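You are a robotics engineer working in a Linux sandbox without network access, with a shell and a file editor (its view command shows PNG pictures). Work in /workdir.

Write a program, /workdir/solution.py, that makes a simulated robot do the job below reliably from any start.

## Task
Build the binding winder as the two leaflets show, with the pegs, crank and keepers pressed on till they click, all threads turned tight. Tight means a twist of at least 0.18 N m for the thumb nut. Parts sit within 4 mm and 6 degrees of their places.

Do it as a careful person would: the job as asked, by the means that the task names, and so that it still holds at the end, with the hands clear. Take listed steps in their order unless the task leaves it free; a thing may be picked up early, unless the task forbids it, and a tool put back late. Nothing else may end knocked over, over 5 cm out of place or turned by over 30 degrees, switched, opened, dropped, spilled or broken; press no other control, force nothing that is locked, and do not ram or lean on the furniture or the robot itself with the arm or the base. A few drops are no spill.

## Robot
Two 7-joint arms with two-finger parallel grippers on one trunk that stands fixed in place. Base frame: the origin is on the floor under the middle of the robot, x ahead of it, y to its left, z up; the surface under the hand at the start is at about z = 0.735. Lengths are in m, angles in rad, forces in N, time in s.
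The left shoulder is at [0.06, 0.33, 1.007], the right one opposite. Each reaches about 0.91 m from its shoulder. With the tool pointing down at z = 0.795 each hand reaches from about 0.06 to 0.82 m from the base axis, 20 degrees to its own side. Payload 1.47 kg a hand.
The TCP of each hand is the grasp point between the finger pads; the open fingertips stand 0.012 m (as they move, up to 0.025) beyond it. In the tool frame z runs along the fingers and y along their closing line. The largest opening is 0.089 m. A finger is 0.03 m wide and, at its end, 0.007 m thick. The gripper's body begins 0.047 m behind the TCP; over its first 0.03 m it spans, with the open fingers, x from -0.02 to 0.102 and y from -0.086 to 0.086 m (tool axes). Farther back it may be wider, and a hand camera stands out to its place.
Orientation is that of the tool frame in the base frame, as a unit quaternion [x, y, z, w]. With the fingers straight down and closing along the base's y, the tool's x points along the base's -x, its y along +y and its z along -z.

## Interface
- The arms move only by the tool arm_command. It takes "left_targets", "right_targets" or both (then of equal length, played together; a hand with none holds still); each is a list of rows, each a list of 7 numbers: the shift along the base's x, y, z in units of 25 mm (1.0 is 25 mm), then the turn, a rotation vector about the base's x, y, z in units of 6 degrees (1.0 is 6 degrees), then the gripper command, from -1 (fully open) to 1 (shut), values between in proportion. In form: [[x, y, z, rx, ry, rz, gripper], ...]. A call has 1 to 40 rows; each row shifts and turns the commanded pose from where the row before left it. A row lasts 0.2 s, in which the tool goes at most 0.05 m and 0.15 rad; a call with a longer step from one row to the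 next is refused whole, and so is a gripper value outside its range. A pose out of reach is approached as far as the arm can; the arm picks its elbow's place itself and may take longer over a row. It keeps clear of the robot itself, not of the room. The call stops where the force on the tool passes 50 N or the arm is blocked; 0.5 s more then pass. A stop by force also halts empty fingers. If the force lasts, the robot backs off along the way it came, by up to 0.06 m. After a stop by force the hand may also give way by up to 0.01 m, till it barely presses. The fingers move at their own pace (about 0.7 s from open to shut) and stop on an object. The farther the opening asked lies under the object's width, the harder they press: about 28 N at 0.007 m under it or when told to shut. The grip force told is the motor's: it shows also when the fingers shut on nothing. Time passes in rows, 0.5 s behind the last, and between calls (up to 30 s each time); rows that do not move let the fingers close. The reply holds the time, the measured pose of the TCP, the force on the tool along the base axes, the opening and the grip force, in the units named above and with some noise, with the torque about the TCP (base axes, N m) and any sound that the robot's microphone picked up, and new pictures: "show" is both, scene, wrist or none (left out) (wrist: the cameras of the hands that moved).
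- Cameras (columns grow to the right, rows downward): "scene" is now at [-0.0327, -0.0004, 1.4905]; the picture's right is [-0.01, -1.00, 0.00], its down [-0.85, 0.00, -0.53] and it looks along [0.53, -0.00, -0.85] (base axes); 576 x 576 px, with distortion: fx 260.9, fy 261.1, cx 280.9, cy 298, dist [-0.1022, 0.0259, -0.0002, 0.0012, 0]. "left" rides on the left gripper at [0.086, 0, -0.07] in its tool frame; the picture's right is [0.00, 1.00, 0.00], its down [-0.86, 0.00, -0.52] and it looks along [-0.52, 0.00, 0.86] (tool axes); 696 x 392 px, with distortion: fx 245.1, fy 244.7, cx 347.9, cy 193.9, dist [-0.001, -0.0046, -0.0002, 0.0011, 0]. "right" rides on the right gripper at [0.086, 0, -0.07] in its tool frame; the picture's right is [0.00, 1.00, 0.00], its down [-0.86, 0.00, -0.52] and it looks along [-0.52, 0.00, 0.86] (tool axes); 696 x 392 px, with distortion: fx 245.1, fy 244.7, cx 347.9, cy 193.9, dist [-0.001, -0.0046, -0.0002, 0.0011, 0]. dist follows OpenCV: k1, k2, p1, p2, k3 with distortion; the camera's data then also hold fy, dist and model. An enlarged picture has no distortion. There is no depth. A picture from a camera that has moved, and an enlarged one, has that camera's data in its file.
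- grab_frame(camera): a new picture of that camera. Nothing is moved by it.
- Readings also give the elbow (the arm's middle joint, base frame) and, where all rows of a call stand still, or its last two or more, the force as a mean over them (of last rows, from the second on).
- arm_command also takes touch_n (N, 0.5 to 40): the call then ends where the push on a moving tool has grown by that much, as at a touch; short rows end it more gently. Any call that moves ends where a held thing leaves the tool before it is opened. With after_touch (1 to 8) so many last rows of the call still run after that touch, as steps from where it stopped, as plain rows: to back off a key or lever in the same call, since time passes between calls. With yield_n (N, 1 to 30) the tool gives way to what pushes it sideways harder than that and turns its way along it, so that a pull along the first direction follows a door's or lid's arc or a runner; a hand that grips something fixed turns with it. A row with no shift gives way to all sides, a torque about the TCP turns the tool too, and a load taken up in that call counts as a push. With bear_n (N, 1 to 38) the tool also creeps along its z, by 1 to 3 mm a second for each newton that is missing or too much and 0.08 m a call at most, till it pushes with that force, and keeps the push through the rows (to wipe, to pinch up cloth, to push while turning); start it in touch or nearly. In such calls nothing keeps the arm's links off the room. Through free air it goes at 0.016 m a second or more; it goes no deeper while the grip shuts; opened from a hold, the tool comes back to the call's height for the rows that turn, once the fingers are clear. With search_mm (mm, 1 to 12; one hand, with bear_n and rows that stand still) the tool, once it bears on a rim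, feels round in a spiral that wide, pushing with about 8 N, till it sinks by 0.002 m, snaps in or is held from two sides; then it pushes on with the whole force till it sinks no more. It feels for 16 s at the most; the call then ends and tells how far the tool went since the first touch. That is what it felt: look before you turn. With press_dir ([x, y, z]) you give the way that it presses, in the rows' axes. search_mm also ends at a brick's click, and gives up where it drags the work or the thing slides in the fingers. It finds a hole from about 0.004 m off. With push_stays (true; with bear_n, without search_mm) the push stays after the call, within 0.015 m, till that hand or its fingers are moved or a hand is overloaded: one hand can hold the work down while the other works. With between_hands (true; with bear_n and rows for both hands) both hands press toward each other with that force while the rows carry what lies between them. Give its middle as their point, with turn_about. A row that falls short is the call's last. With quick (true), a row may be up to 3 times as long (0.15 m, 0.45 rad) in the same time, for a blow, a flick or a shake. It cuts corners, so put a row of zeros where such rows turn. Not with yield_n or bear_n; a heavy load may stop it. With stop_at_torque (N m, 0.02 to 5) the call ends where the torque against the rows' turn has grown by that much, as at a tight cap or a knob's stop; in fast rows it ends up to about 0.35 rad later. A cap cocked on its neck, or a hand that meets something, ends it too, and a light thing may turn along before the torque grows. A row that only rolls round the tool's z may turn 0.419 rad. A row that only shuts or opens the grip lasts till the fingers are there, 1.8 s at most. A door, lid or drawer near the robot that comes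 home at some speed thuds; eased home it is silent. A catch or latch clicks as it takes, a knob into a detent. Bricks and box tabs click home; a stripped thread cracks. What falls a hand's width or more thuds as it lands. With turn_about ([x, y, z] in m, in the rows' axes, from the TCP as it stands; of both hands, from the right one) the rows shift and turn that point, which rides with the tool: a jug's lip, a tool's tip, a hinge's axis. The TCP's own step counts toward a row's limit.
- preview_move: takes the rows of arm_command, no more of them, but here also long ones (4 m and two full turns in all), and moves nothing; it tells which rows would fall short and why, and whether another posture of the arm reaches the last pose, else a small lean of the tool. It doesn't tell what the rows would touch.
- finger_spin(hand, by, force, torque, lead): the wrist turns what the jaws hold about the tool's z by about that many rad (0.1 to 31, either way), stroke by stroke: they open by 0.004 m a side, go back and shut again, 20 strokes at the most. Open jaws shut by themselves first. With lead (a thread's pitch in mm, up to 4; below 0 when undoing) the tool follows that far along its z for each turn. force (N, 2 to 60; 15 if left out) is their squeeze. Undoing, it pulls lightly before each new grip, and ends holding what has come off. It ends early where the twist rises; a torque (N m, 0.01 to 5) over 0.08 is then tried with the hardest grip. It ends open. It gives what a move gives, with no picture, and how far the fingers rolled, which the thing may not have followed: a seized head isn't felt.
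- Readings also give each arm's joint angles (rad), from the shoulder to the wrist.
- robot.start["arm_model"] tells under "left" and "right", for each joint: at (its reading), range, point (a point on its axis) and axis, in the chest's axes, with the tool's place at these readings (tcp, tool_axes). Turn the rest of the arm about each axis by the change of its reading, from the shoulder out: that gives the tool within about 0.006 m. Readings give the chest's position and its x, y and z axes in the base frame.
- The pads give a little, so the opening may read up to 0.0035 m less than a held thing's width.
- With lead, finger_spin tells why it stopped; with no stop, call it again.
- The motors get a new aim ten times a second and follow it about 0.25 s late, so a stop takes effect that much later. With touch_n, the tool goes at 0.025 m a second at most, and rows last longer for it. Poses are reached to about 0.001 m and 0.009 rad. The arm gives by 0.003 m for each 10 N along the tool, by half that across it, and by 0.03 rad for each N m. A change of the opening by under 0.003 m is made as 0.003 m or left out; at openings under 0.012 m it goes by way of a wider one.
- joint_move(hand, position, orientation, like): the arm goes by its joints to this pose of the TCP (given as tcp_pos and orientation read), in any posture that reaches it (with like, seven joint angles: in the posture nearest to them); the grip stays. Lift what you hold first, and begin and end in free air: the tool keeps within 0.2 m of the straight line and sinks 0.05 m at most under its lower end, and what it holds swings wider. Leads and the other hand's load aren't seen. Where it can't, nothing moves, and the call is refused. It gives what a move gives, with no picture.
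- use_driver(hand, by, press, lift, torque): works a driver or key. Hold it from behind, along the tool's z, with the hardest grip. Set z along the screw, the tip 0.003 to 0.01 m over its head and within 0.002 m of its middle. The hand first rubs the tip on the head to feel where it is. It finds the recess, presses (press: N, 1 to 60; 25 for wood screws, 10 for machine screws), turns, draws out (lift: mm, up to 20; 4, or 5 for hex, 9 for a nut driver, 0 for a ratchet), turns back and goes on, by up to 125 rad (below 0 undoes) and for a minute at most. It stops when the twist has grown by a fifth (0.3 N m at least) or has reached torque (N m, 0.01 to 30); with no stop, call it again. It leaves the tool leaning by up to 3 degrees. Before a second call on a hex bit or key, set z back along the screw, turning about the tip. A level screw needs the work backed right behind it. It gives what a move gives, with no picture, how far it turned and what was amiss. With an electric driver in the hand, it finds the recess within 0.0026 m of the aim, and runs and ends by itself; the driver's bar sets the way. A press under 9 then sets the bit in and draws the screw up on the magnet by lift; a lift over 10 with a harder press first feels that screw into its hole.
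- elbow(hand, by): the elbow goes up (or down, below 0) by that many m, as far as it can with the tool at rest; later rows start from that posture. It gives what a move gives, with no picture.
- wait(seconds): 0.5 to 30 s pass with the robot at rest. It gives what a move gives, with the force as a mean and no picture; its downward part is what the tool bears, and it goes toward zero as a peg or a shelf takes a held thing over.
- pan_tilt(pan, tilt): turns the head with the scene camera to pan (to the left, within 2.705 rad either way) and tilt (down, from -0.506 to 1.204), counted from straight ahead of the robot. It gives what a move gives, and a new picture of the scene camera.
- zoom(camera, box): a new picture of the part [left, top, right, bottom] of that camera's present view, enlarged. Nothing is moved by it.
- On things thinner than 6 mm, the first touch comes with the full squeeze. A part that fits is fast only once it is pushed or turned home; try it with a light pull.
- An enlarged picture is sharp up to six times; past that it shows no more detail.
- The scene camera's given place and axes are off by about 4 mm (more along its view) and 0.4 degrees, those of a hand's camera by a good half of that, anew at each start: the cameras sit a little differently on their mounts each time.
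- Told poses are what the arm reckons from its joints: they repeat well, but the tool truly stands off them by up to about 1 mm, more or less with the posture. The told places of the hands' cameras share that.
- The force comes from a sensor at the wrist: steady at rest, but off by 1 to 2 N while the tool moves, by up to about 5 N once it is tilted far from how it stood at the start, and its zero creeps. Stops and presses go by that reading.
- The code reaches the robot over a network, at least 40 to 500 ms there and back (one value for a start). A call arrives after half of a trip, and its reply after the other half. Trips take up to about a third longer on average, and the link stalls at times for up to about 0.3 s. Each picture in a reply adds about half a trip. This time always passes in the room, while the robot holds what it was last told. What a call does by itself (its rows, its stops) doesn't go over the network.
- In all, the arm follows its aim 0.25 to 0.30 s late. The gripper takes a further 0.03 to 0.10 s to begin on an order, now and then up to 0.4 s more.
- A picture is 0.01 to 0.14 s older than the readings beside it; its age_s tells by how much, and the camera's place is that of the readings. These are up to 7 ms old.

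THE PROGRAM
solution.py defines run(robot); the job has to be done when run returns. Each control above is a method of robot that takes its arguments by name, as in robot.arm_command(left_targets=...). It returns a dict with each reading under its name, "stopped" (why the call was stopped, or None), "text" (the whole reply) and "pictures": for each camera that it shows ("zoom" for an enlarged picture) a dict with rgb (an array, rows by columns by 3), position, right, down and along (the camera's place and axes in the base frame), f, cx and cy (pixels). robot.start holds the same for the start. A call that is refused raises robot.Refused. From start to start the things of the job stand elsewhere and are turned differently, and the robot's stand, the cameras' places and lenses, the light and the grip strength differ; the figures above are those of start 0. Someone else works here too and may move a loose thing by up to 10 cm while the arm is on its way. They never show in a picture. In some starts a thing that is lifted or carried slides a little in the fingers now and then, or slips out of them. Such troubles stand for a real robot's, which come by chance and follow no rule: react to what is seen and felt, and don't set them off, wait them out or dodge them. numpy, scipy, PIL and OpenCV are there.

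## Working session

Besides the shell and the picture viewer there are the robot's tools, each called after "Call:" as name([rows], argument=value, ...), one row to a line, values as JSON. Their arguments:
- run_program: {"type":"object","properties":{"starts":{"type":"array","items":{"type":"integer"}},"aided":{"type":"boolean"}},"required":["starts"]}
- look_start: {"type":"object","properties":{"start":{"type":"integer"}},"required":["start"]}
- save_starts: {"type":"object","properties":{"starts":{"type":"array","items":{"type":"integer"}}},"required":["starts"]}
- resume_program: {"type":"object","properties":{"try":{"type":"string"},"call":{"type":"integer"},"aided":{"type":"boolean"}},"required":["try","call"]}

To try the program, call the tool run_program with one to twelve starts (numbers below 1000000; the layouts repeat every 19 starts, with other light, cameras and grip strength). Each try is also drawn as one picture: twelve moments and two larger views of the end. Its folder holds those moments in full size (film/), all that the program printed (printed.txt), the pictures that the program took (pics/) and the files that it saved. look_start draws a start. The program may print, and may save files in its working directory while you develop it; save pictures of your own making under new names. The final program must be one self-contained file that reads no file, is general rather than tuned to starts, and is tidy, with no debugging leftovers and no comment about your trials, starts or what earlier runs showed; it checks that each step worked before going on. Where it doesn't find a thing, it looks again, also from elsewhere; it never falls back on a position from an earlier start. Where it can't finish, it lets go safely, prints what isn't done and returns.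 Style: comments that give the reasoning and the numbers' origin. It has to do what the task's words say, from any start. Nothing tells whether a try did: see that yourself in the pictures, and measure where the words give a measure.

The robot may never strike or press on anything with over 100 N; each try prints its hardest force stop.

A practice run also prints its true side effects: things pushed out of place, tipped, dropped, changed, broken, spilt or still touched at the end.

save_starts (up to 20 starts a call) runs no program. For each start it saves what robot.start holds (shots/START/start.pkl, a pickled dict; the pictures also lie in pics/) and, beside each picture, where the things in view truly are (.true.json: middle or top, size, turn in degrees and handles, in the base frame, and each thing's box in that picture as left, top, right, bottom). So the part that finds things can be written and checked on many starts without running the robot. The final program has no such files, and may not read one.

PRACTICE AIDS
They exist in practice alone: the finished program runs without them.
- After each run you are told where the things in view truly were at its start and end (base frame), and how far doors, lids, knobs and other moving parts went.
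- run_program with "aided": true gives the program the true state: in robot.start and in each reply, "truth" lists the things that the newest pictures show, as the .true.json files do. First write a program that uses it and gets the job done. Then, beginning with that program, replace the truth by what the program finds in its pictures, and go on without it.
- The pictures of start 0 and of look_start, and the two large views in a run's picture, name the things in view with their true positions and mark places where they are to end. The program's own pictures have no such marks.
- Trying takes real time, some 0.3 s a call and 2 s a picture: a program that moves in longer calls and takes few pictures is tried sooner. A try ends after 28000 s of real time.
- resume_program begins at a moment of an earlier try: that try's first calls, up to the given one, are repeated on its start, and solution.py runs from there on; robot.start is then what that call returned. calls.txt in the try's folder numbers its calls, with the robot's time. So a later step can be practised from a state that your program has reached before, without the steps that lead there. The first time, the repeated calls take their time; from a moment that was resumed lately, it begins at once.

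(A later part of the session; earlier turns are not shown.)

```bash
cd /workdir; cat src/j_eyes.py
```

```text
# ---------------------------------------------------------------------------------------------
# Looking
# ---------------------------------------------------------------------------------------------

GOOD_SHARE = 0.5                # a right fit finds 70 to 90 % of a model's edges, a wrong one under half
# How far a part leans as a rule: the axle has a millimetre of play all round in the block's 22 mm deep hole.
AXLE_LEAN, UPRIGHT_LEAN, OTHER_LEAN = 4.5 * DEG, 0.6 * DEG, 1.5 * DEG
# Where the table can be, before the board is found; the last two points are the leaflets' tops.
TABLE_AT_FIRST = np.array([(x, y, TABLE_Z) for x in (0.15, 0.5, 0.85) for y in (-0.5, 0.1, 0.68)]
                          + [(0.92, y, 1.0) for y in (-0.5, 0.4)])
# Until the parts are found, the space that they may stand in is kept clear.
UNSEEN = Shape([cuboid((-500, 500), (-250, 300), (0, 150))], spacing=20 * MM)


class Lookout:
    """Keeps the picture of the world up to date, and moves the arms through it."""

    def __init__(self, robot):
        self.rig, self.world = Rig(robot), None
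        self.hands = self.rig.hands
        self.last_stance, self.shunned = None, []
        self.stock = ["axle", "roll", "disc", "nut", "crank"] + ["peg", "upright", "keeper"] * 2
        self.all_found = False
        self.imagine_wall()

    def imagine_wall(self):
        """Until the board is found, the wall is taken to be as close to the right arm as still lets it park."""
        hand = self.hands["right"]
        outermost = (arm_balls(hand.name, [hand.q, PARKED[hand.name]])[..., 1] - BALL_RADII).min()
        for room in (0.015, 0.02, 0.03, 0.045, 0.07):
            self.world = World(pose(rot(-UP * 90 * DEG), (0.45, outermost - room + TABLE_END, TABLE_Z)), [])
            if find_route(self.room(hand, parked=True), hand.name, hand.q, PARKED[hand.name], hand.hull(), self.rig.chance):
                return

    def room(self, hand, *left_out, care=1.0, parked=False):
        """The hand's surroundings, with the other arm where it is or, for planning, parked."""
        other = hand.other
        unseen = [] if self.all_found else [(UNSEEN, self.world.board)]
        return Room(self.world, [hand.load, *left_out], (other.name, PARKED[other.name] if parked else other.q, other.width),
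                    unseen, care, self.shunned)

    def park(self, hand):
        hand.travel(PARKED[hand.name], self.room(hand))

    def go_to(self, hand, q):
        self.last_stance = hand.name, tool_at(hand.name, q)
        self.park(hand.other)
        hand.travel(q, self.room(hand))

    def hover(self, hand, points, yaws):
        """Take the hand, fingers down, to one of the points; False if none is in reach."""
        candidates = [(0.5 * k, tool_down(p, yaw)) for k, p in enumerate(points) for yaw in yaws]
        stance = self.room(hand, parked=True).stance(hand.name, candidates, hand.width, 0)
        if stance:
            self.go_to(hand, stance[2])
            hand.command([hand.row()])
        return bool(stance)

    def overview(self):
        """The whole table in the head camera, with the arms out of the way."""
        for hand in self.hands.values():
            self.park(hand)
        return self.rig.survey("scene", TABLE_AT_FIRST, 3, 2)

    def furnish(self, view):
        """A new world with the board, the leaflets, the base and the block."""
        board = find_board(view)
        # A leaflet that is not made out is taken to fill all the room behind the board.
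        leaflets = [find_leaflet(view, board, *leaflet) or (cuboid((-620, 620), (200, 500), (0, 270)), board)
                    for leaflet in LEAFLETS]
        self.world = World(board, leaflets)
        if len(find_parts(view, self.world, FLATS)) < 2:
            raise Setback("the base or the rest block is not in view")
        return [self.world.all(kind)[0] for kind in FLATS]

    def turn_head(self, point):
        aim = point - self.rig.told("scene")[:3, 3]
        reply = self.rig.call("pan_tilt", pan=float(np.arctan2(aim[1], aim[0])),
                              tilt=float(np.clip(np.arctan2(-aim[2], np.hypot(*aim[:2])), 0, 1.2)))
        self.rig.lenses["scene"] = reply["pictures"]["scene"]

    def set_up(self):
        """Find the fixed things, and the errors of all three cameras."""
        for aim in ((0.45, 0.05, TABLE_Z), (0.55, 0.15, TABLE_Z), (0.4, 0, TABLE_Z)):
            try:
                flats = self.furnish(self.overview())
                for hand, flat in zip(self.hands.values(), flats):
                    self.calibrate_hand(hand, flat)
                return self.calibrate_head(flats)
            except Setback as setback:
                print(f"Looking again: {setback}")
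                self.turn_head(np.array(aim))
        raise GiveUp("the work place could not be made out")

    def calibrate_hand(self, hand, flat):
        """Three views of a flat part, with nothing but the last joint turned between them, give the camera's mount."""
        above = np.r_[flat.T[:2, 3], 0.96]
        inward = unit((SHOULDER[hand.name] - above) * (1, 1, 0))
        if not self.hover(hand, [above + inward * step for step in (0, 0.05, 0.1, 0.15)], np.arange(8) * np.pi / 4):
            raise Setback(f"the {flat.kind} is out of reach")
        self.find_again(hand, flat)
        views, sign = [], JOINT_SIGN[hand.name][6]
        for last_joint in (-2, 0, 2):
            hand.command(hand.roll_rows(sign * (last_joint - hand.q[6]) + 1e-3) + [hand.row()] * 2)
            views.append(self.rig.look(hand.name, flat.corners, 0.02))
        flat.T = slide_onto_edges(views[1], flat.shape, flat.T, 10 * MM)
        # The task gives the mounts' errors as a good half of 4 mm and 0.4 degrees.
        correction, (flat.T,), share = calibrate(
            views, [(flat.shape, flat.T, self.world.resting(flat.kind, 0.005))], 2.5 * MM, 0.3 * DEG)
        if share < GOOD_SHARE:
            raise Setback(f"the {hand.name} camera's views of the {flat.kind} do not agree")
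        self.rig.corrections[hand.name] = correction

    def calibrate_head(self, measured):
        """The head camera's error, from where it shows the parts that the hands' cameras have measured."""
        view = self.overview()
        pairs = [(flat, seen.T) for flat, seen in zip(measured, self.furnish(view)) if norm(flat.middle - seen.middle) < 0.025]
        if pairs:
            shift = np.mean([(flat.T - T)[:3, 3] for flat, T in pairs], 0)
            board = shifted(self.world.board, shift * (1, 1, 0))
            things = [(flat.shape, flat.T, near_pose(flat.shape, flat.T, MM, 0.005)) for flat, _ in pairs]
            things.append((SHAPES["board"], board, near_pose(SHAPES["board"], board, (0.01, 0.01, MM), (0.002, 0.002, 0.02))))
            self.rig.corrections["scene"] = calibrate([view], things, 5 * MM, 0.4 * DEG, shift @ view.told[:3, :3])[0]
            view.T = view.told @ self.rig.corrections["scene"]
            self.furnish(view)
        self.take_stock(view)

    def vantages(self, first):
        """Views of the table: the given one, and then the hands' from above and from both sides."""
        yield first
        for yaw, across, hand in itertools.product((0, np.pi), (0.3, 0.05), self.hands.values()):
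            middle = carry(self.world.board, (-SIDE[hand.name] * across, 0, 0))
            above = [np.r_[middle[0] + (0.08 if yaw else 0) - back, middle[1], 1.05] for back in (0, 0.07, 0.14)]
            if not hand.load and self.hover(hand, above, [yaw + turn for turn in (-0.5, 0, 0.5)]):
                yield self.rig.survey(hand.name, middle + rectangle(0, 0, 0, 0.3, 0.25), 2, 2)

    def take_stock(self, view=None):
        """Find all the parts that lie about, afresh."""
        view = view or self.overview()
        for thing in self.world.loose():
            self.world.things.remove(thing)
        flats = [thing for thing in self.world.things if thing.kind in FLATS]
        missing, self.all_found = list(self.stock), False
        for thing in self.world.things:
            if thing.carrier:
                missing.remove(thing.kind)
        for view in self.vantages(view):
            flats = [flat for flat in flats if not self.refind(view, flat)]
            for thing in find_parts(view, self.world, missing):
                missing.remove(thing.kind)
            if not missing and not flats:
                break
        self.all_found = True
        if flats:
            raise GiveUp(f"the {flats[0].kind} is no longer to be seen")

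    def refind(self, view, thing):
        """Look for a loose thing anywhere in the view, and correct its pose; False if it is not there."""
        everything = self.world.things
        self.world.things = [other for other in everything if other is not thing and not other.rides_on(thing)]
        found = find_parts(view, self.world, [thing.kind], thing.T)
        self.world.things = everything
        for again in found:
            thing.T = nearest_twin(thing.kind, again.T, thing.T)
        return bool(found)

    def find_again(self, hand, thing):
        """Look at a loose thing with the hand's camera, and all round its place if it has been moved."""
        if self.refind(self.rig.look(hand.name, thing.corners, 0.025), thing):
            return
        around = thing.middle + rectangle(0, 0, 0, 0.14, 0.14)
        if not (self.refind(self.rig.survey(hand.name, around, 2, 2), thing)
                and self.refind(self.rig.look(hand.name, thing.corners, 0.025), thing)):
            self.world.doubts.append((thing.kind, thing.middle))
            raise Setback(f"the {thing.kind} is not where it was")

    def measure_flat(self, views, flat):
        """Measure the base or the block, which may have been pushed a little."""
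        others, knowledge = self.world.pieces(flat), self.world.resting(flat.kind, 0.005)
        starts = flat.T, slide_onto_edges(views[0], flat.shape, flat.T, 12 * MM, others)
        T, share = best_fit(fit(views, flat.shape, start, knowledge, 4 * MM, others) for start in starts)
        if share < GOOD_SHARE:
            raise Setback(f"the {flat.kind} is not where it was")
        flat.T = T

    def measure_standing(self, views, thing, rise=0.0):
        """Measure a part that stands in its seat, or up to rise above it, and may lean.  False if it is not there."""
        shape, seat, others = thing.shape, thing.seat, self.world.pieces(thing)
        # What sits on the axle tips with it, about the axle's foot.
        root = seat.carrier.seat if seat.carrier.kind.startswith("axle") else seat
        lean = AXLE_LEAN if root.carrier.kind == "block" else UPRIGHT_LEAN if thing.kind == "upright" else OTHER_LEAN
        keyed, foot = thing.kind in ("upright", "keeper"), root.T[:3, 3]

        def turned_like(T, other):
            T = nearest_twin(thing.kind, T, other)
            return T if keyed else T @ spin(yaw_of(inverse(T) @ other))

        placed = turned_like(seat.T, thing.T)
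        upright = placed if root is seat else turned_like(root.T @ seat.offset, thing.T)
        play = 0.5 * MM + rise * np.abs(seat.axis @ upright[:3, :3]) + OTHER_LEAN * norm(seat.T[:3, 3] - foot) * (EX + EY)

        def knowledge(T):
            return near_pose(shape, turned_like(upright, T), play, (lean, lean, DEG if keyed else 0.3),
                             upright[:3, :3], carry(inverse(upright), foot))(T)

        starts = [thing.T] + [shifted(placed, seat.axis * rise * share) for share in ((0, 0.5, 1) if rise else (0,))]
        if lean == AXLE_LEAN:
            starts += [turned(upright, rot(heading(way * DEG) * lean), foot) for way in range(0, 360, 45)]
        T, share = best_fit(fit(views, shape, start, knowledge, 3 * MM, others) for start in starts)
        if thing.kind in ("crank", "reel"):
            spun = [(T if share > GOOD_SHARE else placed) @ spin(a * DEG) for a in range(0, 360, 15)]
            T, share = best_fit(fit(views, shape, start, knowledge, 3 * MM, others) for start in spun)
        if share > GOOD_SHARE:
            thing.T = T
        return share > GOOD_SHARE

    def measure_stand(self, views, thing, rise=0.0):
        """Measure a thing and what it stands in."""
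        if thing.carrier is None:
            return self.measure_flat(views, thing)
        # What is under the thing may be hidden.  If it has been moved instead, the thing will not be found either.
        with contextlib.suppress(Setback):
            self.measure_stand(views, thing.carrier)
        if not self.measure_standing(views, thing, rise):
            raise Setback(f"the {thing.kind} is not in its place")

    def view_of(self, hand, thing):
        return self.rig.look(hand.name, thing.corners, 0.012)

    def views_of(self, hand, thing):
        """One view of the thing, and one of each thing under it."""
        return ([] if thing.carrier is None else self.views_of(hand, thing.carrier)) + [self.view_of(hand, thing)]

    def inspect(self, thing, rise=0.0):
        """Measure a seated thing from above, with either hand and from either side.  False if it is not there."""
        top = np.r_[thing.middle[:2], thing.corners[:, 2].max()]
        for yaw, hand in itertools.product((0, np.pi), sorted(self.hands.values(), key=lambda h: norm(SHOULDER[h.name] - top))):
            if not hand.load:
                hand.set_opening(FULL_OPENING)
                if self.hover(hand, [top + UP * z for z in (0.08, 0.12)], [yaw + turn for turn in (-1, -0.5, 0, 0.5, 1)]):
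                    with contextlib.suppress(Setback):
                        self.measure_stand(self.views_of(hand, thing), thing, rise)
                        return True
        return False

    def view_load(self, hand):
        return self.rig.look(hand.name, hand.load.corners, 0.012, hand.load).in_frame(hand.T)

    def measure_load(self, views, hand):
        """Measure how the part sits in the fingers.  It may have slid or turned between the pads, but not off them."""
        thing, shape, held = hand.load, hand.load.shape, hand.load.offset
        pads = UP * (fingertip(hand.width) - 8 * MM)
        pivot = carry(inverse(held), pads)
        T, share = fit(views, shape, held, near_pose(shape, held, (MM, 0.5 * MM, MM), (0.015, 0.04, 0.015), pivot=pivot), 2 * MM)
        loosely = near_pose(shape, held, (6 * MM, 0.5 * MM, 6 * MM), (0.03, 0.3, 0.03), pivot=pivot)
        starts = [turned(held, rot(EY * a * DEG), pads) for a in (0, -7, 7, -16, 16, -28, 28)]
        starts += [slide_onto_edges(views[0], shape, start, 12 * MM) for start in starts]
        # The farther the part would have slid, the better that has to fit.
        fits = [(T, share)] + [fit(views, shape, start, loosely, 4 * MM) for start in starts]
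        T, share = max(fits, key=lambda f: f[1] - min(0.12, 15 * distance(thing.kind, f[0], T)))
        if share < 0.8 * GOOD_SHARE:
            raise Setback(f"the {thing.kind} cannot be made out in the fingers")
        thing.offset = T
```

```bash
cd /workdir; cat src/l_job.py src/i_rig.py
```

```text
# ---------------------------------------------------------------------------------------------
# The thumb nut.  The axle turns freely in the block, so one hand brakes it while the other screws.
# ---------------------------------------------------------------------------------------------

STROKE = 300 * DEG              # as much as the last joint gives, in whole flats of the twelve-sided nut
SINK = 1.25 * MM                # what the nut goes down in a stroke; the thread's pitch is 1.5 mm
NUT_OPENING = 44 * MM
NUT_GRIP = 87 * MM              # the fingertips' height on the axle; from there the pads cover all of the nut's way
TIGHT = 0.28                    # N m: the 0.18 asked for, and half as much again for the sensor and for friction
# The space that the screwing hand sweeps with fingers, knuckles and camera, from its TCP upward.
SWEPT = Shape([lathe(profile, sides=16) for profile in (
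    [(33, -25), (38, 16)], [(42, 14), (56, 30), (74, 50), (74, 66)], [(98, 64), (112, 86), (60, 180)])], spacing=6 * MM)


class Screwing:
    """Two hands at the reel: the worker holds the nut from above, the brake hovers 4 mm over the lower disc."""

    def __init__(self, worker, braking):
        self.worker, self.brake, self.braking = worker, worker.other, braking
        self.middle, self.zero = worker.T[:3, 3], self.brake.reading("force")

    def twist(self):
        return float(self.worker.reading("torque")[2])

    def brake_on(self, force):
        for _ in range(9):
            if self.brake.push(-UP, self.braking[:3, 3], self.zero, force + 1) > force - 1:
                return
        raise Setback("the braking fingers do not find the disc")

    def brake_off(self):
        self.brake.let_up(self.braking, self.zero)

    def new_grip(self):
        """The brake is lifted first, or it would tip the axle.  The barely open fingers keep the nut in their middle."""
        self.brake_off()
        worker = self.worker
        back = (JOINT_SIGN[worker.name][6] * worker.q[6] + 2.7) // (30 * DEG) * 30 * DEG
        worker.command([worker.row(opening=38 * MM)] * 2 + [worker.row(self.middle - worker.T[:3, 3])]
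                       + worker.roll_rows(-back - 1e-3) + [worker.row(), worker.row(opening=0)])
        if not 0.027 < worker.width < 0.033:
            raise Setback("the fingers have lost the nut")

    def stroke(self):
        """Turn the nut on; True if it met resistance.  It runs at 0.025 N m, and a brake of 6 N holds about 0.15."""
        worker, slack = self.worker, self.twist()
        self.brake_on(6)
        stopped = worker.command([worker.row(-UP * SINK)] + worker.roll_rows(STROKE) + [worker.row()],
                                 stop_at_torque=0.1)["stopped"]
        return bool(stopped) or self.twist() - slack > 0.08

    def tighten(self):
        """Turn in small steps until the twist is enough.  The axle slips under the brake at 0.023 N m for each newton."""
        worker, slack = self.worker, self.twist()
        for force in (15, 22):
            self.brake_on(force)
            for _ in range(7):
                worker.command(worker.roll_rows(0.1) + [worker.row()] * 2)
                if self.twist() - slack > TIGHT:
                    return True
            if self.twist() - slack < 0.1:
                break
        return False

    def run(self):
        # From the thread's start to the seat it is a little over seven strokes.
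        for _ in range(14):
            resisted = self.stroke()
            self.new_grip()
            if resisted:
                if self.tighten():
                    return self.brake_off()
                self.new_grip()
        raise Setback("the nut does not come tight")


class Builder(Handler):

    def nut_stances(self, axle, nut):
        """Which hand screws and which brakes, with the tool pose and the first posture of each."""
        foot, plans = axle.seat.T[:3, 3], []
        # The brake is the edge of the shut fingertips, laid on the lower disc's rim between the roll and the upper disc.
        brakes = []
        for way, slope, flip in itertools.product(np.arange(24) * 15 * DEG, (27, 30), (1, -1)):
            along = heading(way) * np.cos(slope * DEG) - UP * np.sin(slope * DEG)
            across = heading(way) * np.sin(slope * DEG) + UP * np.cos(slope * DEG)
            edge = foot + (37 + 4) * MM * UP - 39 * MM * heading(way)
            brakes.append((slope / 60, tool_pose(edge + 6.8 * MM * across - fingertip(0) * along, across * flip, along)))
        grip = foot + UP * (NUT_GRIP + fingertip(30 * MM))
        rolls = [(0, tool_down(grip, yaw * DEG)) for yaw in range(0, 360, 30)]
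        for worker in self.hands.values():
            screw = self.room(worker, axle, nut, parked=True).stance(worker.name, rolls, NUT_OPENING, 0.07)
            if not screw:
                continue
            q = np.r_[screw[2][:6], -2.7 * JOINT_SIGN[worker.name][6]]
            low = follow(worker.name, q, shifted(tool_at(worker.name, q), -0.08 * UP))
            if low is None:
                continue
            swept = [(SWEPT, pose(p=grip - 2 * MM * UP))]
            room = Room(self.world, [], (worker.name, low, NUT_OPENING), swept, 0.5, self.shunned)
            brake = room.stance(worker.other.name, brakes, 0, 0.06)
            if brake:
                plans.append((screw[0] + brake[0], worker, q, brake[1], brake[2]))
        if not plans:
            raise Setback("the hands cannot both get at the reel")
        return min(plans, key=lambda plan: plan[0])[1:]

    def grip_nut(self, worker, q, axle, nut):
        """Grip the nut from above and set the axle upright with it."""
        self.go_to(worker, q)
        worker.command([worker.row(opening=NUT_OPENING)] * 2)
        self.measure_stand(self.views_of(worker, nut), nut, (THREAD_START - SEATS["nut"]) * MM)
        foot = axle.seat.T[:3, 3]
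        upright = tool_down(foot + UP * (NUT_GRIP + fingertip(30 * MM)), yaw_of(worker.T) + np.pi)
        leaning = turned(upright, swing(UP, nut.middle - foot), foot)
        worker.settle(shifted(leaning, -0.035 * leaning[:3, 2]))
        worker.move(leaning, 4 * MM, touch_n=6)
        worker.set_opening(0)
        if not 0.027 < worker.width < 0.033 or norm((worker.T - leaning)[:3, 3]) > 4 * MM:
            raise Setback("the fingers did not close on the nut")
        worker.move(upright, 2 * MM, rest=1)
        axle.T = nearest_twin(axle.kind, axle.seat.T, axle.T)

    def screw_nut(self, axle, nut):
        worker, q, braking, brake_q = self.nut_stances(axle, nut)
        brake, planned = worker.other, axle.seat.T[:3, 3]
        self.grip_nut(worker, q, axle, nut)
        braking = shifted(braking, axle.seat.T[:3, 3] - planned)
        brake.set_opening(0)
        self.last_stance = brake.name, tool_at(brake.name, brake_q)
        brake.travel(brake_q, self.room(brake))
        brake.settle(shifted(braking, -0.025 * braking[:3, 2]))
        brake.move(braking, 3 * MM, rest=2, touch_n=5)
        if norm((brake.T - braking)[:3, 3]) > 3 * MM:
            raise Setback("the braking fingers met something")
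        Screwing(worker, braking).run()
        worker.command([worker.row(opening=NUT_OPENING)] * 2)
        worker.go(shifted(worker.T, 0.08 * UP))
        brake.go(shifted(braking, -0.06 * braking[:3, 2]))
        nut.offset = nearest_twin("nut", nut.seat.offset, nut.offset)
        self.measure_stand(self.views_of(worker, nut), nut, 3 * MM)
        if (nut.middle - carry(nut.seat.T, nut.shape.centre))[2] > 4 * MM:
            raise Setback("the nut has stuck above its seat")

    # -----------------------------------------------------------------------------------------
    # The job
    # -----------------------------------------------------------------------------------------

    def persist(self, step, *arguments):
        for _ in range(4):
            try:
                return step(*arguments)
            except Setback as setback:
                reason = setback
                self.recover(setback)
        raise GiveUp(reason)

    def click_home(self, seat):
        """Put a part on its seat and press it until it clicks.  One that has come off meanwhile is put on anew."""
        clicks = self.rig.clicks
        for _ in range(5):
            thing = self.bring(seat)
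            try:
                if self.rig.clicks > clicks or self.press(thing):
                    return thing
            except Setback as setback:
                self.recover(setback)
        raise GiveUp(f"the {seat.kind} does not click")

    @property
    def axle(self):
        return next(thing for thing in self.world.things if thing.kind.startswith("axle"))

    def axle_seat(self, kind, height, drop):
        return Seat(kind, self.axle, at_mm(0, 0, height), AXLE_LENGTH - height, drop)

    def base_seat(self, kind, offset, travel, drop=0):
        return Seat(kind, self.world.all("base")[0], offset, travel, drop)

    def merge(self, thing):
        """From here on the thing is a part of the reel."""
        axle, kind = self.axle, "reel" if thing.kind == "crank" else "axle+" + thing.kind
        axle.T = axle.T @ spin(yaw_of(thing.offset))
        self.stock = [other for other in self.stock if other not in (axle.kind, thing.kind)] + [kind]
        axle.kind = kind
        self.world.things.remove(thing)

    def stand_axle(self):
        self.bring(Seat("axle", self.world.all("block")[0], at_mm(0, 0, 4), 22))

    def slide_on(self, kind, drop):
        self.merge(self.bring(self.axle_seat(kind, SEATS[kind], drop)))

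    def start_nut(self):
        nut = self.bring(self.axle_seat("nut", THREAD_START, 3))
        nut.seat = self.axle_seat("nut", SEATS["nut"], 0)

    def tighten_nut(self):
        nut = self.world.all("nut")[0]
        self.persist(self.screw_nut, self.axle, nut)
        self.merge(nut)

    def fit_crank(self):
        self.merge(self.click_home(self.axle_seat("crank", SEATS["crank"], 6)))

    # Holes and mortises are 16 mm deep in the 22 mm base.
    def fit_peg(self, x):
        self.click_home(self.base_seat("peg", at_mm(x, -52, 6), 16, 6))

    def fit_upright(self, x):
        self.bring(self.base_seat("upright", at_mm(x, 25, 6), 16, 3))

    def lay_reel(self):
        """The reel lies on the floors of the forks, its hubs between them and its crank hanging down on the right."""
        self.bring(self.base_seat("reel", pose(np.c_[-UP, EY, EX], np.array([-60, 25, 82]) * MM), 32))

    def fit_keeper(self, number):
        self.click_home(Seat("keeper", self.world.all("upright")[number], at_mm(0, 0, 83), 9, 2))

    def put_down(self):
        """Lay down what a hand still holds, and take both hands away."""
        for hand in self.hands.values():
            for action in [self.set_down] * 2 * bool(hand.load) + [self.park] * 2:
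                try:
                    if hand.load or action == self.park:
                        action(hand)
                except Setback:
                    with contextlib.suppress(Setback):
                        self.back_off()


# The steps in the leaflets' order.
JOB = [("find the parts", Builder.set_up),
       ("stand the axle in the rest block", Builder.stand_axle),
       ("slide the roll on", Builder.slide_on, "roll", 12),
       ("slide the disc on", Builder.slide_on, "disc", 6),
       ("put the thumb nut on", Builder.start_nut),
       ("turn the thumb nut tight", Builder.tighten_nut),
       ("press the crank on", Builder.fit_crank),
       ("press the left peg in", Builder.fit_peg, -22),
       ("press the right peg in", Builder.fit_peg, 22),
       ("set the left upright in", Builder.fit_upright, -45),
       ("set the right upright in", Builder.fit_upright, 45),
       ("lay the reel into the forks", Builder.lay_reel),
       ("press the first keeper on", Builder.fit_keeper, 0),
       ("press the second keeper on", Builder.fit_keeper, 1)]


def run(robot):
    builder = Builder(robot)
    for number, (_, step, *arguments) in enumerate(JOB):
        try:
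            builder.shunned = []
            step(builder, *arguments)
        except (GiveUp, Setback) as reason:
            print(f"Stopped, because {reason}. Not done: {', '.join(name for name, *_ in JOB[number:])}.")
            break
    else:
        print("The binding winder is built.")
    builder.put_down()


# ---------------------------------------------------------------------------------------------
# The robot
# ---------------------------------------------------------------------------------------------

class Hand:
    """One arm with its gripper.  It can stand in as the carrier of a Thing."""

    def __init__(self, rig, name):
        self.rig, self.name, self.load = rig, name, None
        self.asked = self.width

    def reading(self, what):
        return np.array(self.rig.readings[f"{self.name}_{what}"], float)

    @property
    def T(self):
        return pose(Rotation.from_quat(self.reading("orientation")).as_matrix(), self.reading("tcp_pos"))

    @property
    def q(self):
        return self.reading("joint angles")

    @property
    def width(self):
        return float(self.reading("grip_width"))

    @property
    def other(self):
        return self.rig.hands[OTHER[self.name]]

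    def hull(self):
        """The gripper with what it holds."""
        bare = gripper(self.width)
        held = self.load.shape.moved(self.load.offset)[0] if self.load else []
        return Hull(bare.solids + held, bare.margins + [0] * len(held))

    def row(self, shift=np.zeros(3), turn=np.zeros(3), opening=None):
        """One row for arm_command; the opening stays as last asked unless a new one is given."""
        self.asked = self.asked if opening is None else opening
        return np.r_[shift / (25 * MM), turn / (6 * DEG), np.clip(1 - 2 * self.asked / FULL_OPENING, -1, 1)].tolist()

    def command(self, rows, **options):
        return self.rig.call("arm_command", **{self.name + "_targets": rows}, **options)

    def set_opening(self, opening):
        self.command([self.row(opening=opening)])

    def move(self, T, pace=25 * MM, rest=0, **options):
        """Go straight to a pose, by so much a row, and stand for some rows.  Returns why it stopped short, if it did."""
        now = self.T
        shift, turn = T[:3, 3] - now[:3, 3], rotvec(T[:3, :3] @ now[:3, :3].T)
        count = int(np.clip(np.ceil(max(norm(shift) / pace, norm(turn) / 0.1)), 1, 40 - rest))
        return self.command([self.row(shift / count, turn / count)] * count + [self.row()] * rest, **options)["stopped"]

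    def go(self, T, pace=25 * MM, rest=0):
        """Move through free air."""
        stopped = self.move(T, pace, rest)
        if stopped:
            raise Setback(f"the {self.name} hand was stopped: {stopped}")

    def settle(self, T):
        """Go to a pose and take out what the arm falls short by."""
        self.go(T, 15 * MM, rest=1)
        for _ in range(3):
            now = self.T
            shift, turn = T[:3, 3] - now[:3, 3], rotvec(T[:3, :3] @ now[:3, :3].T)
            if norm(shift) < 0.45 * MM and norm(turn) < 0.3 * DEG:
                return
            if norm(shift) > 0.01:
                break
            # The arm moves in steps of about 0.7 mm, so a small miss made up in full would only change its sign.
            share = 1 if norm(shift) > 1.5 * MM else 0.6
            self.command([self.row(shift * share, turn * share), self.row()])
        if norm((self.T - T)[:3, 3]) > 3 * MM:
            raise Setback(f"the {self.name} hand falls short of its aim")

    def bear(self, force, direction, rows, **options):
        return self.command([self.row()] * rows, bear_n=force, press_dir=np.array(direction).tolist(), **options)

    def push(self, direction, point, zero, limit):
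        """One step of a push that grows to the limit, with the TCP kept on the line through the point.

        Left to itself the arm drifts outward by 0.25 mm for each newton, which tips and jams what it pushes.
        Returns the push as felt; zero is the force reading in free air.
        """
        felt = self.reading("force") - zero
        step = give(self.name, self.q, direction * np.clip(limit + felt @ direction, -4, 4))
        aside = 0.7 * (point - self.T[:3, 3]) + 0.15 * MM * felt
        aside -= direction * (aside @ direction)
        self.command([self.row(step[:3] + aside, step[3:])] + [self.row()] * 2)
        return -(self.reading("force") - zero) @ direction

    def let_up(self, T, zero):
        """Go from a push to a nearby pose.  Rows count from the arm's aim, which lies off by what it has yielded."""
        self.move(nudged(T, give(self.name, self.q, self.reading("force") - zero), T[:3, 3]), 8 * MM)

    def roll_rows(self, angle):
        """Rows that roll the tool about its z; these may turn 0.419 rad each."""
        count = int(np.ceil(abs(angle) / 0.405))
        return [self.row(turn=self.T[:3, 2] * angle / count)] * count

    def swing_through(self, stops):
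        """Go by the joints from stop to stop; False if the arm takes another posture on the way."""
        for stop in stops:
            T = tool_at(self.name, stop)
            stopped = self.rig.call("joint_move", hand=self.name, position=T[:3, 3].tolist(), like=stop.tolist(),
                                    orientation=Rotation.from_matrix(T[:3, :3]).as_quat().tolist())["stopped"]
            if stopped:
                raise Setback(f"the {self.name} arm was stopped on its way: {stopped}")
            if np.abs(self.q - stop).max() > 0.4:
                return False
        return True

    def is_at(self, q):
        return np.abs(self.q - q).max() < 0.2 and norm((tool_at(self.name, q) - self.T)[:3]) < 0.01

    def is_near(self, T):
        """Whether a short straight move gets to the pose."""
        return is_close(self.T, T, 0.1, 35 * DEG)

    def travel(self, goal, room):
        """Go to a posture.  The arm's own choice of elbow knows nothing of the room, so every stop is given."""
        refusals = 0
        for _ in range(10):
            if self.is_at(goal):
                return
            # The robot may refuse a leg for reasons of its own; then others are tried, from a little higher up at times.
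            stops = find_route(room, self.name, self.q, goal, self.hull(), self.rig.chance, detour=refusals > 0)
            try:
                if stops is None or refusals % 4 == 3:
                    refusals += stops is not None
                    self.go(shifted(self.T, 0.03 * UP))
                elif self.swing_through(stops):
                    return
            except Refusal:
                refusals += 1
        raise Setback(f"no way was found for the {self.name} arm")


class Rig:
    """The robot's readings, sounds and cameras."""

    def __init__(self, robot):
        self.robot, self.readings, self.lenses = robot, dict(robot.start), dict(robot.start["pictures"])
        self.hands = {name: Hand(self, name) for name in HANDS}
        self.corrections = {camera: np.eye(4) for camera in self.lenses}
        self.clicks = 0
        self.chance = np.random.default_rng(0)

    def call(self, control, **arguments):
        try:
            reply = getattr(self.robot, control)(**arguments)
        except self.robot.Refused as reason:
            raise Refusal(f"{control} was refused: {reason}") from None
        self.readings.update(reply)
        self.clicks += any("snap" in line or "click" in line for line in reply["text"].splitlines() if line.startswith("heard"))
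        return reply

    def told(self, camera):
        """Where the camera is said to be.  A hand's camera is reckoned from the tool, which is read more steadily."""
        return camera_pose(self.lenses[camera]) if camera == "scene" else self.hands[camera].T @ CAMERA_MOUNT

    def frame(self, camera):
        return np.array(self.lenses[camera]["rgb"].shape[1::-1])

    def box_round(self, camera, points):
        """Corners of the part of the camera's own picture that shows these points."""
        lens = self.lenses[camera]
        local = carry(inverse(self.told(camera) @ self.corrections[camera]), points)
        xy = np.clip(local[:, :2] / np.maximum(local[:, 2:], 0.01), -1.5, 1.5)
        r2, (k1, k2) = (xy ** 2).sum(1, keepdims=True), lens.get("dist", (0, 0))[:2]
        pixels = np.clip(xy * (1 + k1 * r2 + k2 * r2 ** 2) * lens["f"] + (lens["cx"], lens["cy"]), 0, self.frame(camera))
        return pixels.min(0), pixels.max(0)

    def zoom(self, camera, low, high):
        """A view of at least this part of the picture, enlarged by up to the six times that stay sharp."""
        frame = self.frame(camera)
        size = frame * np.clip(((high - low) / frame).max(), 1 / 6, 1)
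        low = np.clip((low + high - size) / 2, 0, frame - size)
        reply = self.call("zoom", camera=camera, box=np.round(np.r_[low, low + size]).astype(int).tolist())
        picture = reply["pictures"]["zoom"]
        return View(camera, picture["rgb"], self.told(camera), picture["f"], (picture["cx"], picture["cy"]))

    def finished(self, view, subject=None):
        """The view with its camera's correction, and the arms and their loads (but for the subject) as screens."""
        view.T = view.told @ self.corrections[view.camera]
        for hand in self.hands.values():
            pieces = arm_pieces(hand.name, hand.q, hand.width, hand.T)
            # A hand's camera sees neither its own arm nor its own housing, which is the last piece.
            view.screens += pieces[LIMBS:-1] if hand.name == view.camera else pieces
            if hand.load and hand.load is not subject:
                view.screens += [(solid, hand.load.T) for solid in hand.load.shape.solids]
        return view

    def look(self, camera, points, margin, subject=None):
        """An enlarged view of the points and of what lies within the margin round them."""
        around = np.vstack([points + sign * axis * margin for axis in np.eye(3) for sign in (-1, 1)])
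        return self.finished(self.zoom(camera, *self.box_round(camera, around)), subject)

    def survey(self, camera, points, columns, rows):
        """One large view of the points, from overlapping enlarged ones."""
        low, high = self.box_round(camera, points)
        frame = self.frame(camera)
        size = frame * ((high - low) / frame / (columns, rows)).max() + 8
        lows = itertools.product(*map(np.linspace, low, high - size, (columns, rows)))
        return self.finished(stitch([self.zoom(camera, np.array(corner), corner + size) for corner in lows]))
```

```bash
cd /workdir; cat src/d_edges.py; cat t35.py
```

```text
# ---------------------------------------------------------------------------------------------
# Measuring: a model's edges are laid onto the edges in the pictures
# ---------------------------------------------------------------------------------------------

def visible_edges(view, shape, T, others=()):
    """The model's edge points that the view shows: places, pixels, normals in the picture and outward directions."""
    eye = view.T[:3, 3]
    local_eye = carry(inverse(T), eye)
    one, two = (((shape.points - local_eye) * side).sum(1) < 0 for side in shape.sides)
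    index = np.nonzero((one != two) | (shape.sharp & one))[0]
    places = carry(T, shape.points[index])
    pixels = view.project(places)
    shown = view.contains(pixels, 4)
    for solid in shape.solids:
        shown &= ~solid.hides(local_eye, shape.points[index], -0.1 * MM)
    middle = carry(T, shape.centre)
    for solid, S in [*others, *view.screens]:
        centre = carry(S, solid.centre)
        if norm(np.cross(centre - eye, unit(middle - eye))) < solid.radius + shape.radius:
            back = inverse(S)
            shown &= ~solid.hides(carry(back, eye), carry(back, places), 0.8 * MM)
    run = view.project(places + shape.tangents[index] @ T[:3, :3].T * MM) - pixels
    normals = run[:, ::-1] * (1, -1) / np.maximum(np.linalg.norm(run, axis=1, keepdims=True), 1e-9)
    return places[shown], pixels[shown], normals[shown], shape.outward[index[shown]] @ T[:3, :3].T


def contrast_across(view, level, pixels, normals, steps):
    """How fast the colour changes along each normal, at these steps from its pixel."""
    steps = np.r_[steps[0] - 1, steps, steps[-1] + 1]
    line = pixels[:, None] / 2 ** level + normals[:, None] * steps[:, None]
    beside = (normals[:, ::-1] * (1.5, -1.5))[:, None]
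    profile = sum(cv2.remap(view.level(level), (line + k * beside).astype(np.float32), None, cv2.INTER_LINEAR,
                            borderMode=cv2.BORDER_REPLICATE) for k in (-1, 0, 1)) / 3
    return np.linalg.norm(profile[:, 2:] - profile[:, :-2], axis=2)


def edgeness(contrast):
    """0 for grain and soft shadows, near 1 for a clear edge (a change of 12 % over two pixels gives 0.5)."""
    return contrast ** 2 / (contrast ** 2 + 0.12 ** 2)


def edge_terms(view, shape, T, reach, others=()):
    """How far each edge point lies from the picture's edge (m), how that changes with pose and girth, and its weight."""
    places, pixels, normals, outward = visible_edges(view, shape, T, others)
    if len(places) < 8:
        return np.zeros(0), np.zeros((0, 7)), np.zeros(0)
    middle = carry(T, shape.centre)
    span = max(reach / view.pixel_size(middle), 1.2)
    level = int(np.clip(np.log2(span / 2), 0, 3))
    span /= 2 ** level
    steps = np.arange(-int(2 * span) - 2, int(2 * span) + 3, dtype=float)
    contrast = contrast_across(view, level, pixels, normals, steps)
    before, here, after = contrast[:, :-2], contrast[:, 1:-1], contrast[:, 2:]
    peaks = (here >= before) & (here > after)
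    offsets = steps[1:-1] + np.where(peaks, 0.5 * (after - before) / np.maximum(2 * here - before - after, 1e-6), 0)
    merit = peaks * edgeness(here) * np.exp(-0.5 * (offsets / span) ** 2)
    best = np.arange(len(places)), merit.argmax(1)
    local = (places - view.T[:3, 3]) @ view.T[:3, :3]
    across = np.c_[normals, -(normals * local[:, :2]).sum(1) / local[:, 2]] @ view.T[:3, :3].T
    slopes = np.c_[across, np.cross(places - middle, across), (across * outward).sum(1)]
    return offsets[best] * 2 ** level * local[:, 2] / view.f, slopes, merit[best]


def edge_information(view, shape, T, reach, others=()):
    """Normal equations of one view, and for each of the model's edge points how clearly it found an edge."""
    misses, slopes, weights = edge_terms(view, shape, T, reach, others)
    if not len(misses):
        return np.zeros((6, 6)), np.zeros(6), weights
    # Neighbouring points err alike, so a view counts as 40 independent ones at the most.
    noise = max(0.3 * reach, 0.6 * view.pixel_size(carry(T, shape.centre)), 0.2 * MM)
    weighted = slopes.T * weights * min(1, 40 / len(misses)) / noise ** 2
    matrix, pull = weighted @ slopes, weighted @ misses
    # Blur and rounded edges make a part look some 0.2 mm thinner or thicker, which must not pass for distance.
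    girth = matrix[:6, 6] / (matrix[6, 6] + 1 / (0.2 * MM) ** 2)
    return matrix[:6, :6] - np.outer(girth, matrix[6, :6]), pull[:6] - girth * pull[6], weights


def share_found(weights):
    """The share of the edge points in all views that found an edge; fewer than 30 points prove little."""
    return float(sum(w.sum() for w in weights) / max(30, sum(map(len, weights))))


def nudged(T, step, about):
    return shifted(turned(T, rot(step[3:]), about), step[:3])


def near_pose(shape, expected, shift, turn, axes=np.eye(3), pivot=None):
    """What is known beforehand: the pose, to within these shifts of a pivot and turns along the given axes."""
    frame = np.kron(np.eye(2), axes)
    matrix = frame @ np.diag(1 / np.r_[np.ones(3) * shift, np.ones(3) * turn] ** 2) @ frame.T
    pivot = shape.centre if pivot is None else pivot

    def knowledge(T):
        back = np.r_[carry(expected, pivot) - carry(T, pivot), rotvec(expected[:3, :3] @ T[:3, :3].T)]
        lever = np.eye(6)
        lever[:3, 3:] = np.cross(np.eye(3), T[:3, :3] @ (pivot - shape.centre)).T
        return lever.T @ matrix @ lever, lever.T @ matrix @ back
    return knowledge


def slide_onto_edges(view, shape, T, reach, others=(), normal=UP):
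    """Shift the model within a plane to where most of its edges meet edges of the picture."""
    _, pixels, normals, _ = visible_edges(view, shape, T, others)
    if len(pixels) < 8:
        return T
    middle = carry(T, shape.centre)
    span = reach / view.pixel_size(middle)
    level = int(np.clip(np.log2(span / 8), 0, 3))
    n = int(span / 2 ** level) + 1
    edges = edgeness(contrast_across(view, level, pixels, normals, np.arange(-n - 1, n + 2, dtype=float)))
    shifts = np.array([s for s in itertools.product(range(-n, n + 1), repeat=2) if np.hypot(*s) <= n])
    columns = np.round(shifts @ normals.T).astype(int) + n + 1
    merit = edges[np.arange(len(pixels)), columns].mean(1) * (1 - 0.15 * (shifts ** 2).sum(1) / n ** 2)
    pixel = view.project(middle) + shifts[merit.argmax()] * 2 ** level
    ray = view.T[:3, :3] @ np.r_[(pixel - view.centre) / view.f, 1]
    if abs(unit(ray) @ normal) < 0.4:
        normal = ray
    return shifted(T, view.T[:3, 3] + ray * ((middle - view.T[:3, 3]) @ normal) / (ray @ normal) - middle)


def fit(views, shape, T, knowledge, reach=2.5 * MM, others=()):
    """The pose that suits the views and the knowledge best, and the share of its edges that were found."""
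    finest = max(0.35 * MM, min(view.pixel_size(carry(T, shape.centre)) for view in views))
    for stage in [*np.geomspace(max(reach, finest), finest, 9), finest, finest, finest]:
        terms = [edge_information(view, shape, T, stage, others) for view in views]
        matrix, pull = knowledge(T)
        step = np.linalg.solve(matrix + sum(t[0] for t in terms), pull + sum(t[1] for t in terms))
        T = nudged(T, step, carry(T, shape.centre))
    return T, share_found([t[2] for t in terms])


def best_fit(fits):
    return max(fits, key=lambda fitted: fitted[1])


def calibrate(views, things, shift, turn, first=np.zeros(3)):
    """The error of a camera's mount, from things given as (shape, pose, knowledge) that its views show.

    Returns the correction in the camera's axes, the things' poses and the share of edges that were found.
    """
    error, poses, size = np.r_[first, 0, 0, 0], [T for _, T, _ in things], 6 + 6 * len(things)
    finest = max(0.35 * MM, views[0].pixel_size(poses[0][:3, 3]))
    for stage in [*np.geomspace(2 * shift, finest, 12), finest, finest]:
        matrix, pull, found = np.zeros((size, size)), np.zeros(size), []
        matrix[:6, :6] = np.diag(1 / np.repeat([shift, turn], 3) ** 2)
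        pull[:6] = -matrix[:6, :6] @ error
        for k, ((shape, _, knowledge), T) in enumerate(zip(things, poses)):
            own = np.eye(6, size, 6 + 6 * k)
            terms = [(own, *knowledge(T))]
            for view in views:
                view.T = view.told @ pose(rot(error[3:]), error[:3])
                # To the picture, a move of the camera is the opposite move of the thing.
                R, lever = view.T[:3, :3], carry(T, shape.centre) - view.T[:3, 3]
                both = own.copy()
                both[:, :6] = -np.block([[R, np.cross(R.T, lever).T], [np.zeros((3, 3)), R]])
                *equations, weights = edge_information(view, shape, T, stage)
                terms.append((both, *equations))
                found.append(weights)
            matrix += sum(J.T @ m @ J for J, m, _ in terms)
            pull += sum(J.T @ p for J, _, p in terms)
        step = np.linalg.solve(matrix, pull).reshape(-1, 6)
        error += step[0]
        poses = [nudged(T, s, carry(T, shape.centre)) for (shape, _, _), T, s in zip(things, poses, step[1:])]
    return pose(rot(error[3:]), error[:3]), poses, share_found(found)
from rp import *
import lib
# relative error (load - stand) of the sightings, for variants of the per-view error
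base_info=lib.edge_information;SIG=[0,0]
def info(*a):
    M,p,w=base_info(*a);A=np.linalg.inv(np.eye(6)+M*np.repeat(SIG,3)**2);return A@M,A@p,w
lib.edge_information=info
V=[(0,0),(.2,.05),(.4,.1),(.8,.2)];E={v:[] for v in V}
runs=sorted(f.split('/')[1] for f in glob.glob('runs/0[12][92]_start*/ck1.pkl'))[int(sys.argv[1])::2]
for run in runs:
    R=recs(run)
    for k,r in enumerate(R):
        if r['name']=='measure_load' and len(r['views'])==2 and R[k+1]['name']=='measure_flat':
            el=err(r,r['kind'],r['before']@inverse(r['offset'])@r['after']);f=R[k+1];views=rviews(run,f)
            s=R[k+2] if R[k+2]['name']=='measure_standing' and R[k+2]['n']==r['n'] else None
            if el is None or norm(el)>6: continue
            for v in V:
                SIG[:]=v[0]*MM,v[1]*DEG;W=rworld(f);L=Lookout.__new__(Lookout);L.world=W;t=W.things[f['index']]
                try:
                    L.measure_flat(views,t)
                    if s:
                        o=W.things[s['index']];F=f['world']['things'][f['index']][1];off=inverse(s['seat'][1])@s['seat'][0];o.put(t.T@inverse(F)@o.T,seat=Seat(o.kind,t,off,0))
                        if not L.measure_standing(views,o,*s['seat'][2]): raise Setback()
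                        t=o
                    E[v].append((t.kind[:4],np.r_[err(f,t.kind,t.T),err(f,t.kind,t.T)-el]))
                except Setback: E[v].append(('fail',np.zeros(6)))
pickle.dump(E,open(f'v/e{sys.argv[1]}.pkl','wb'))
```

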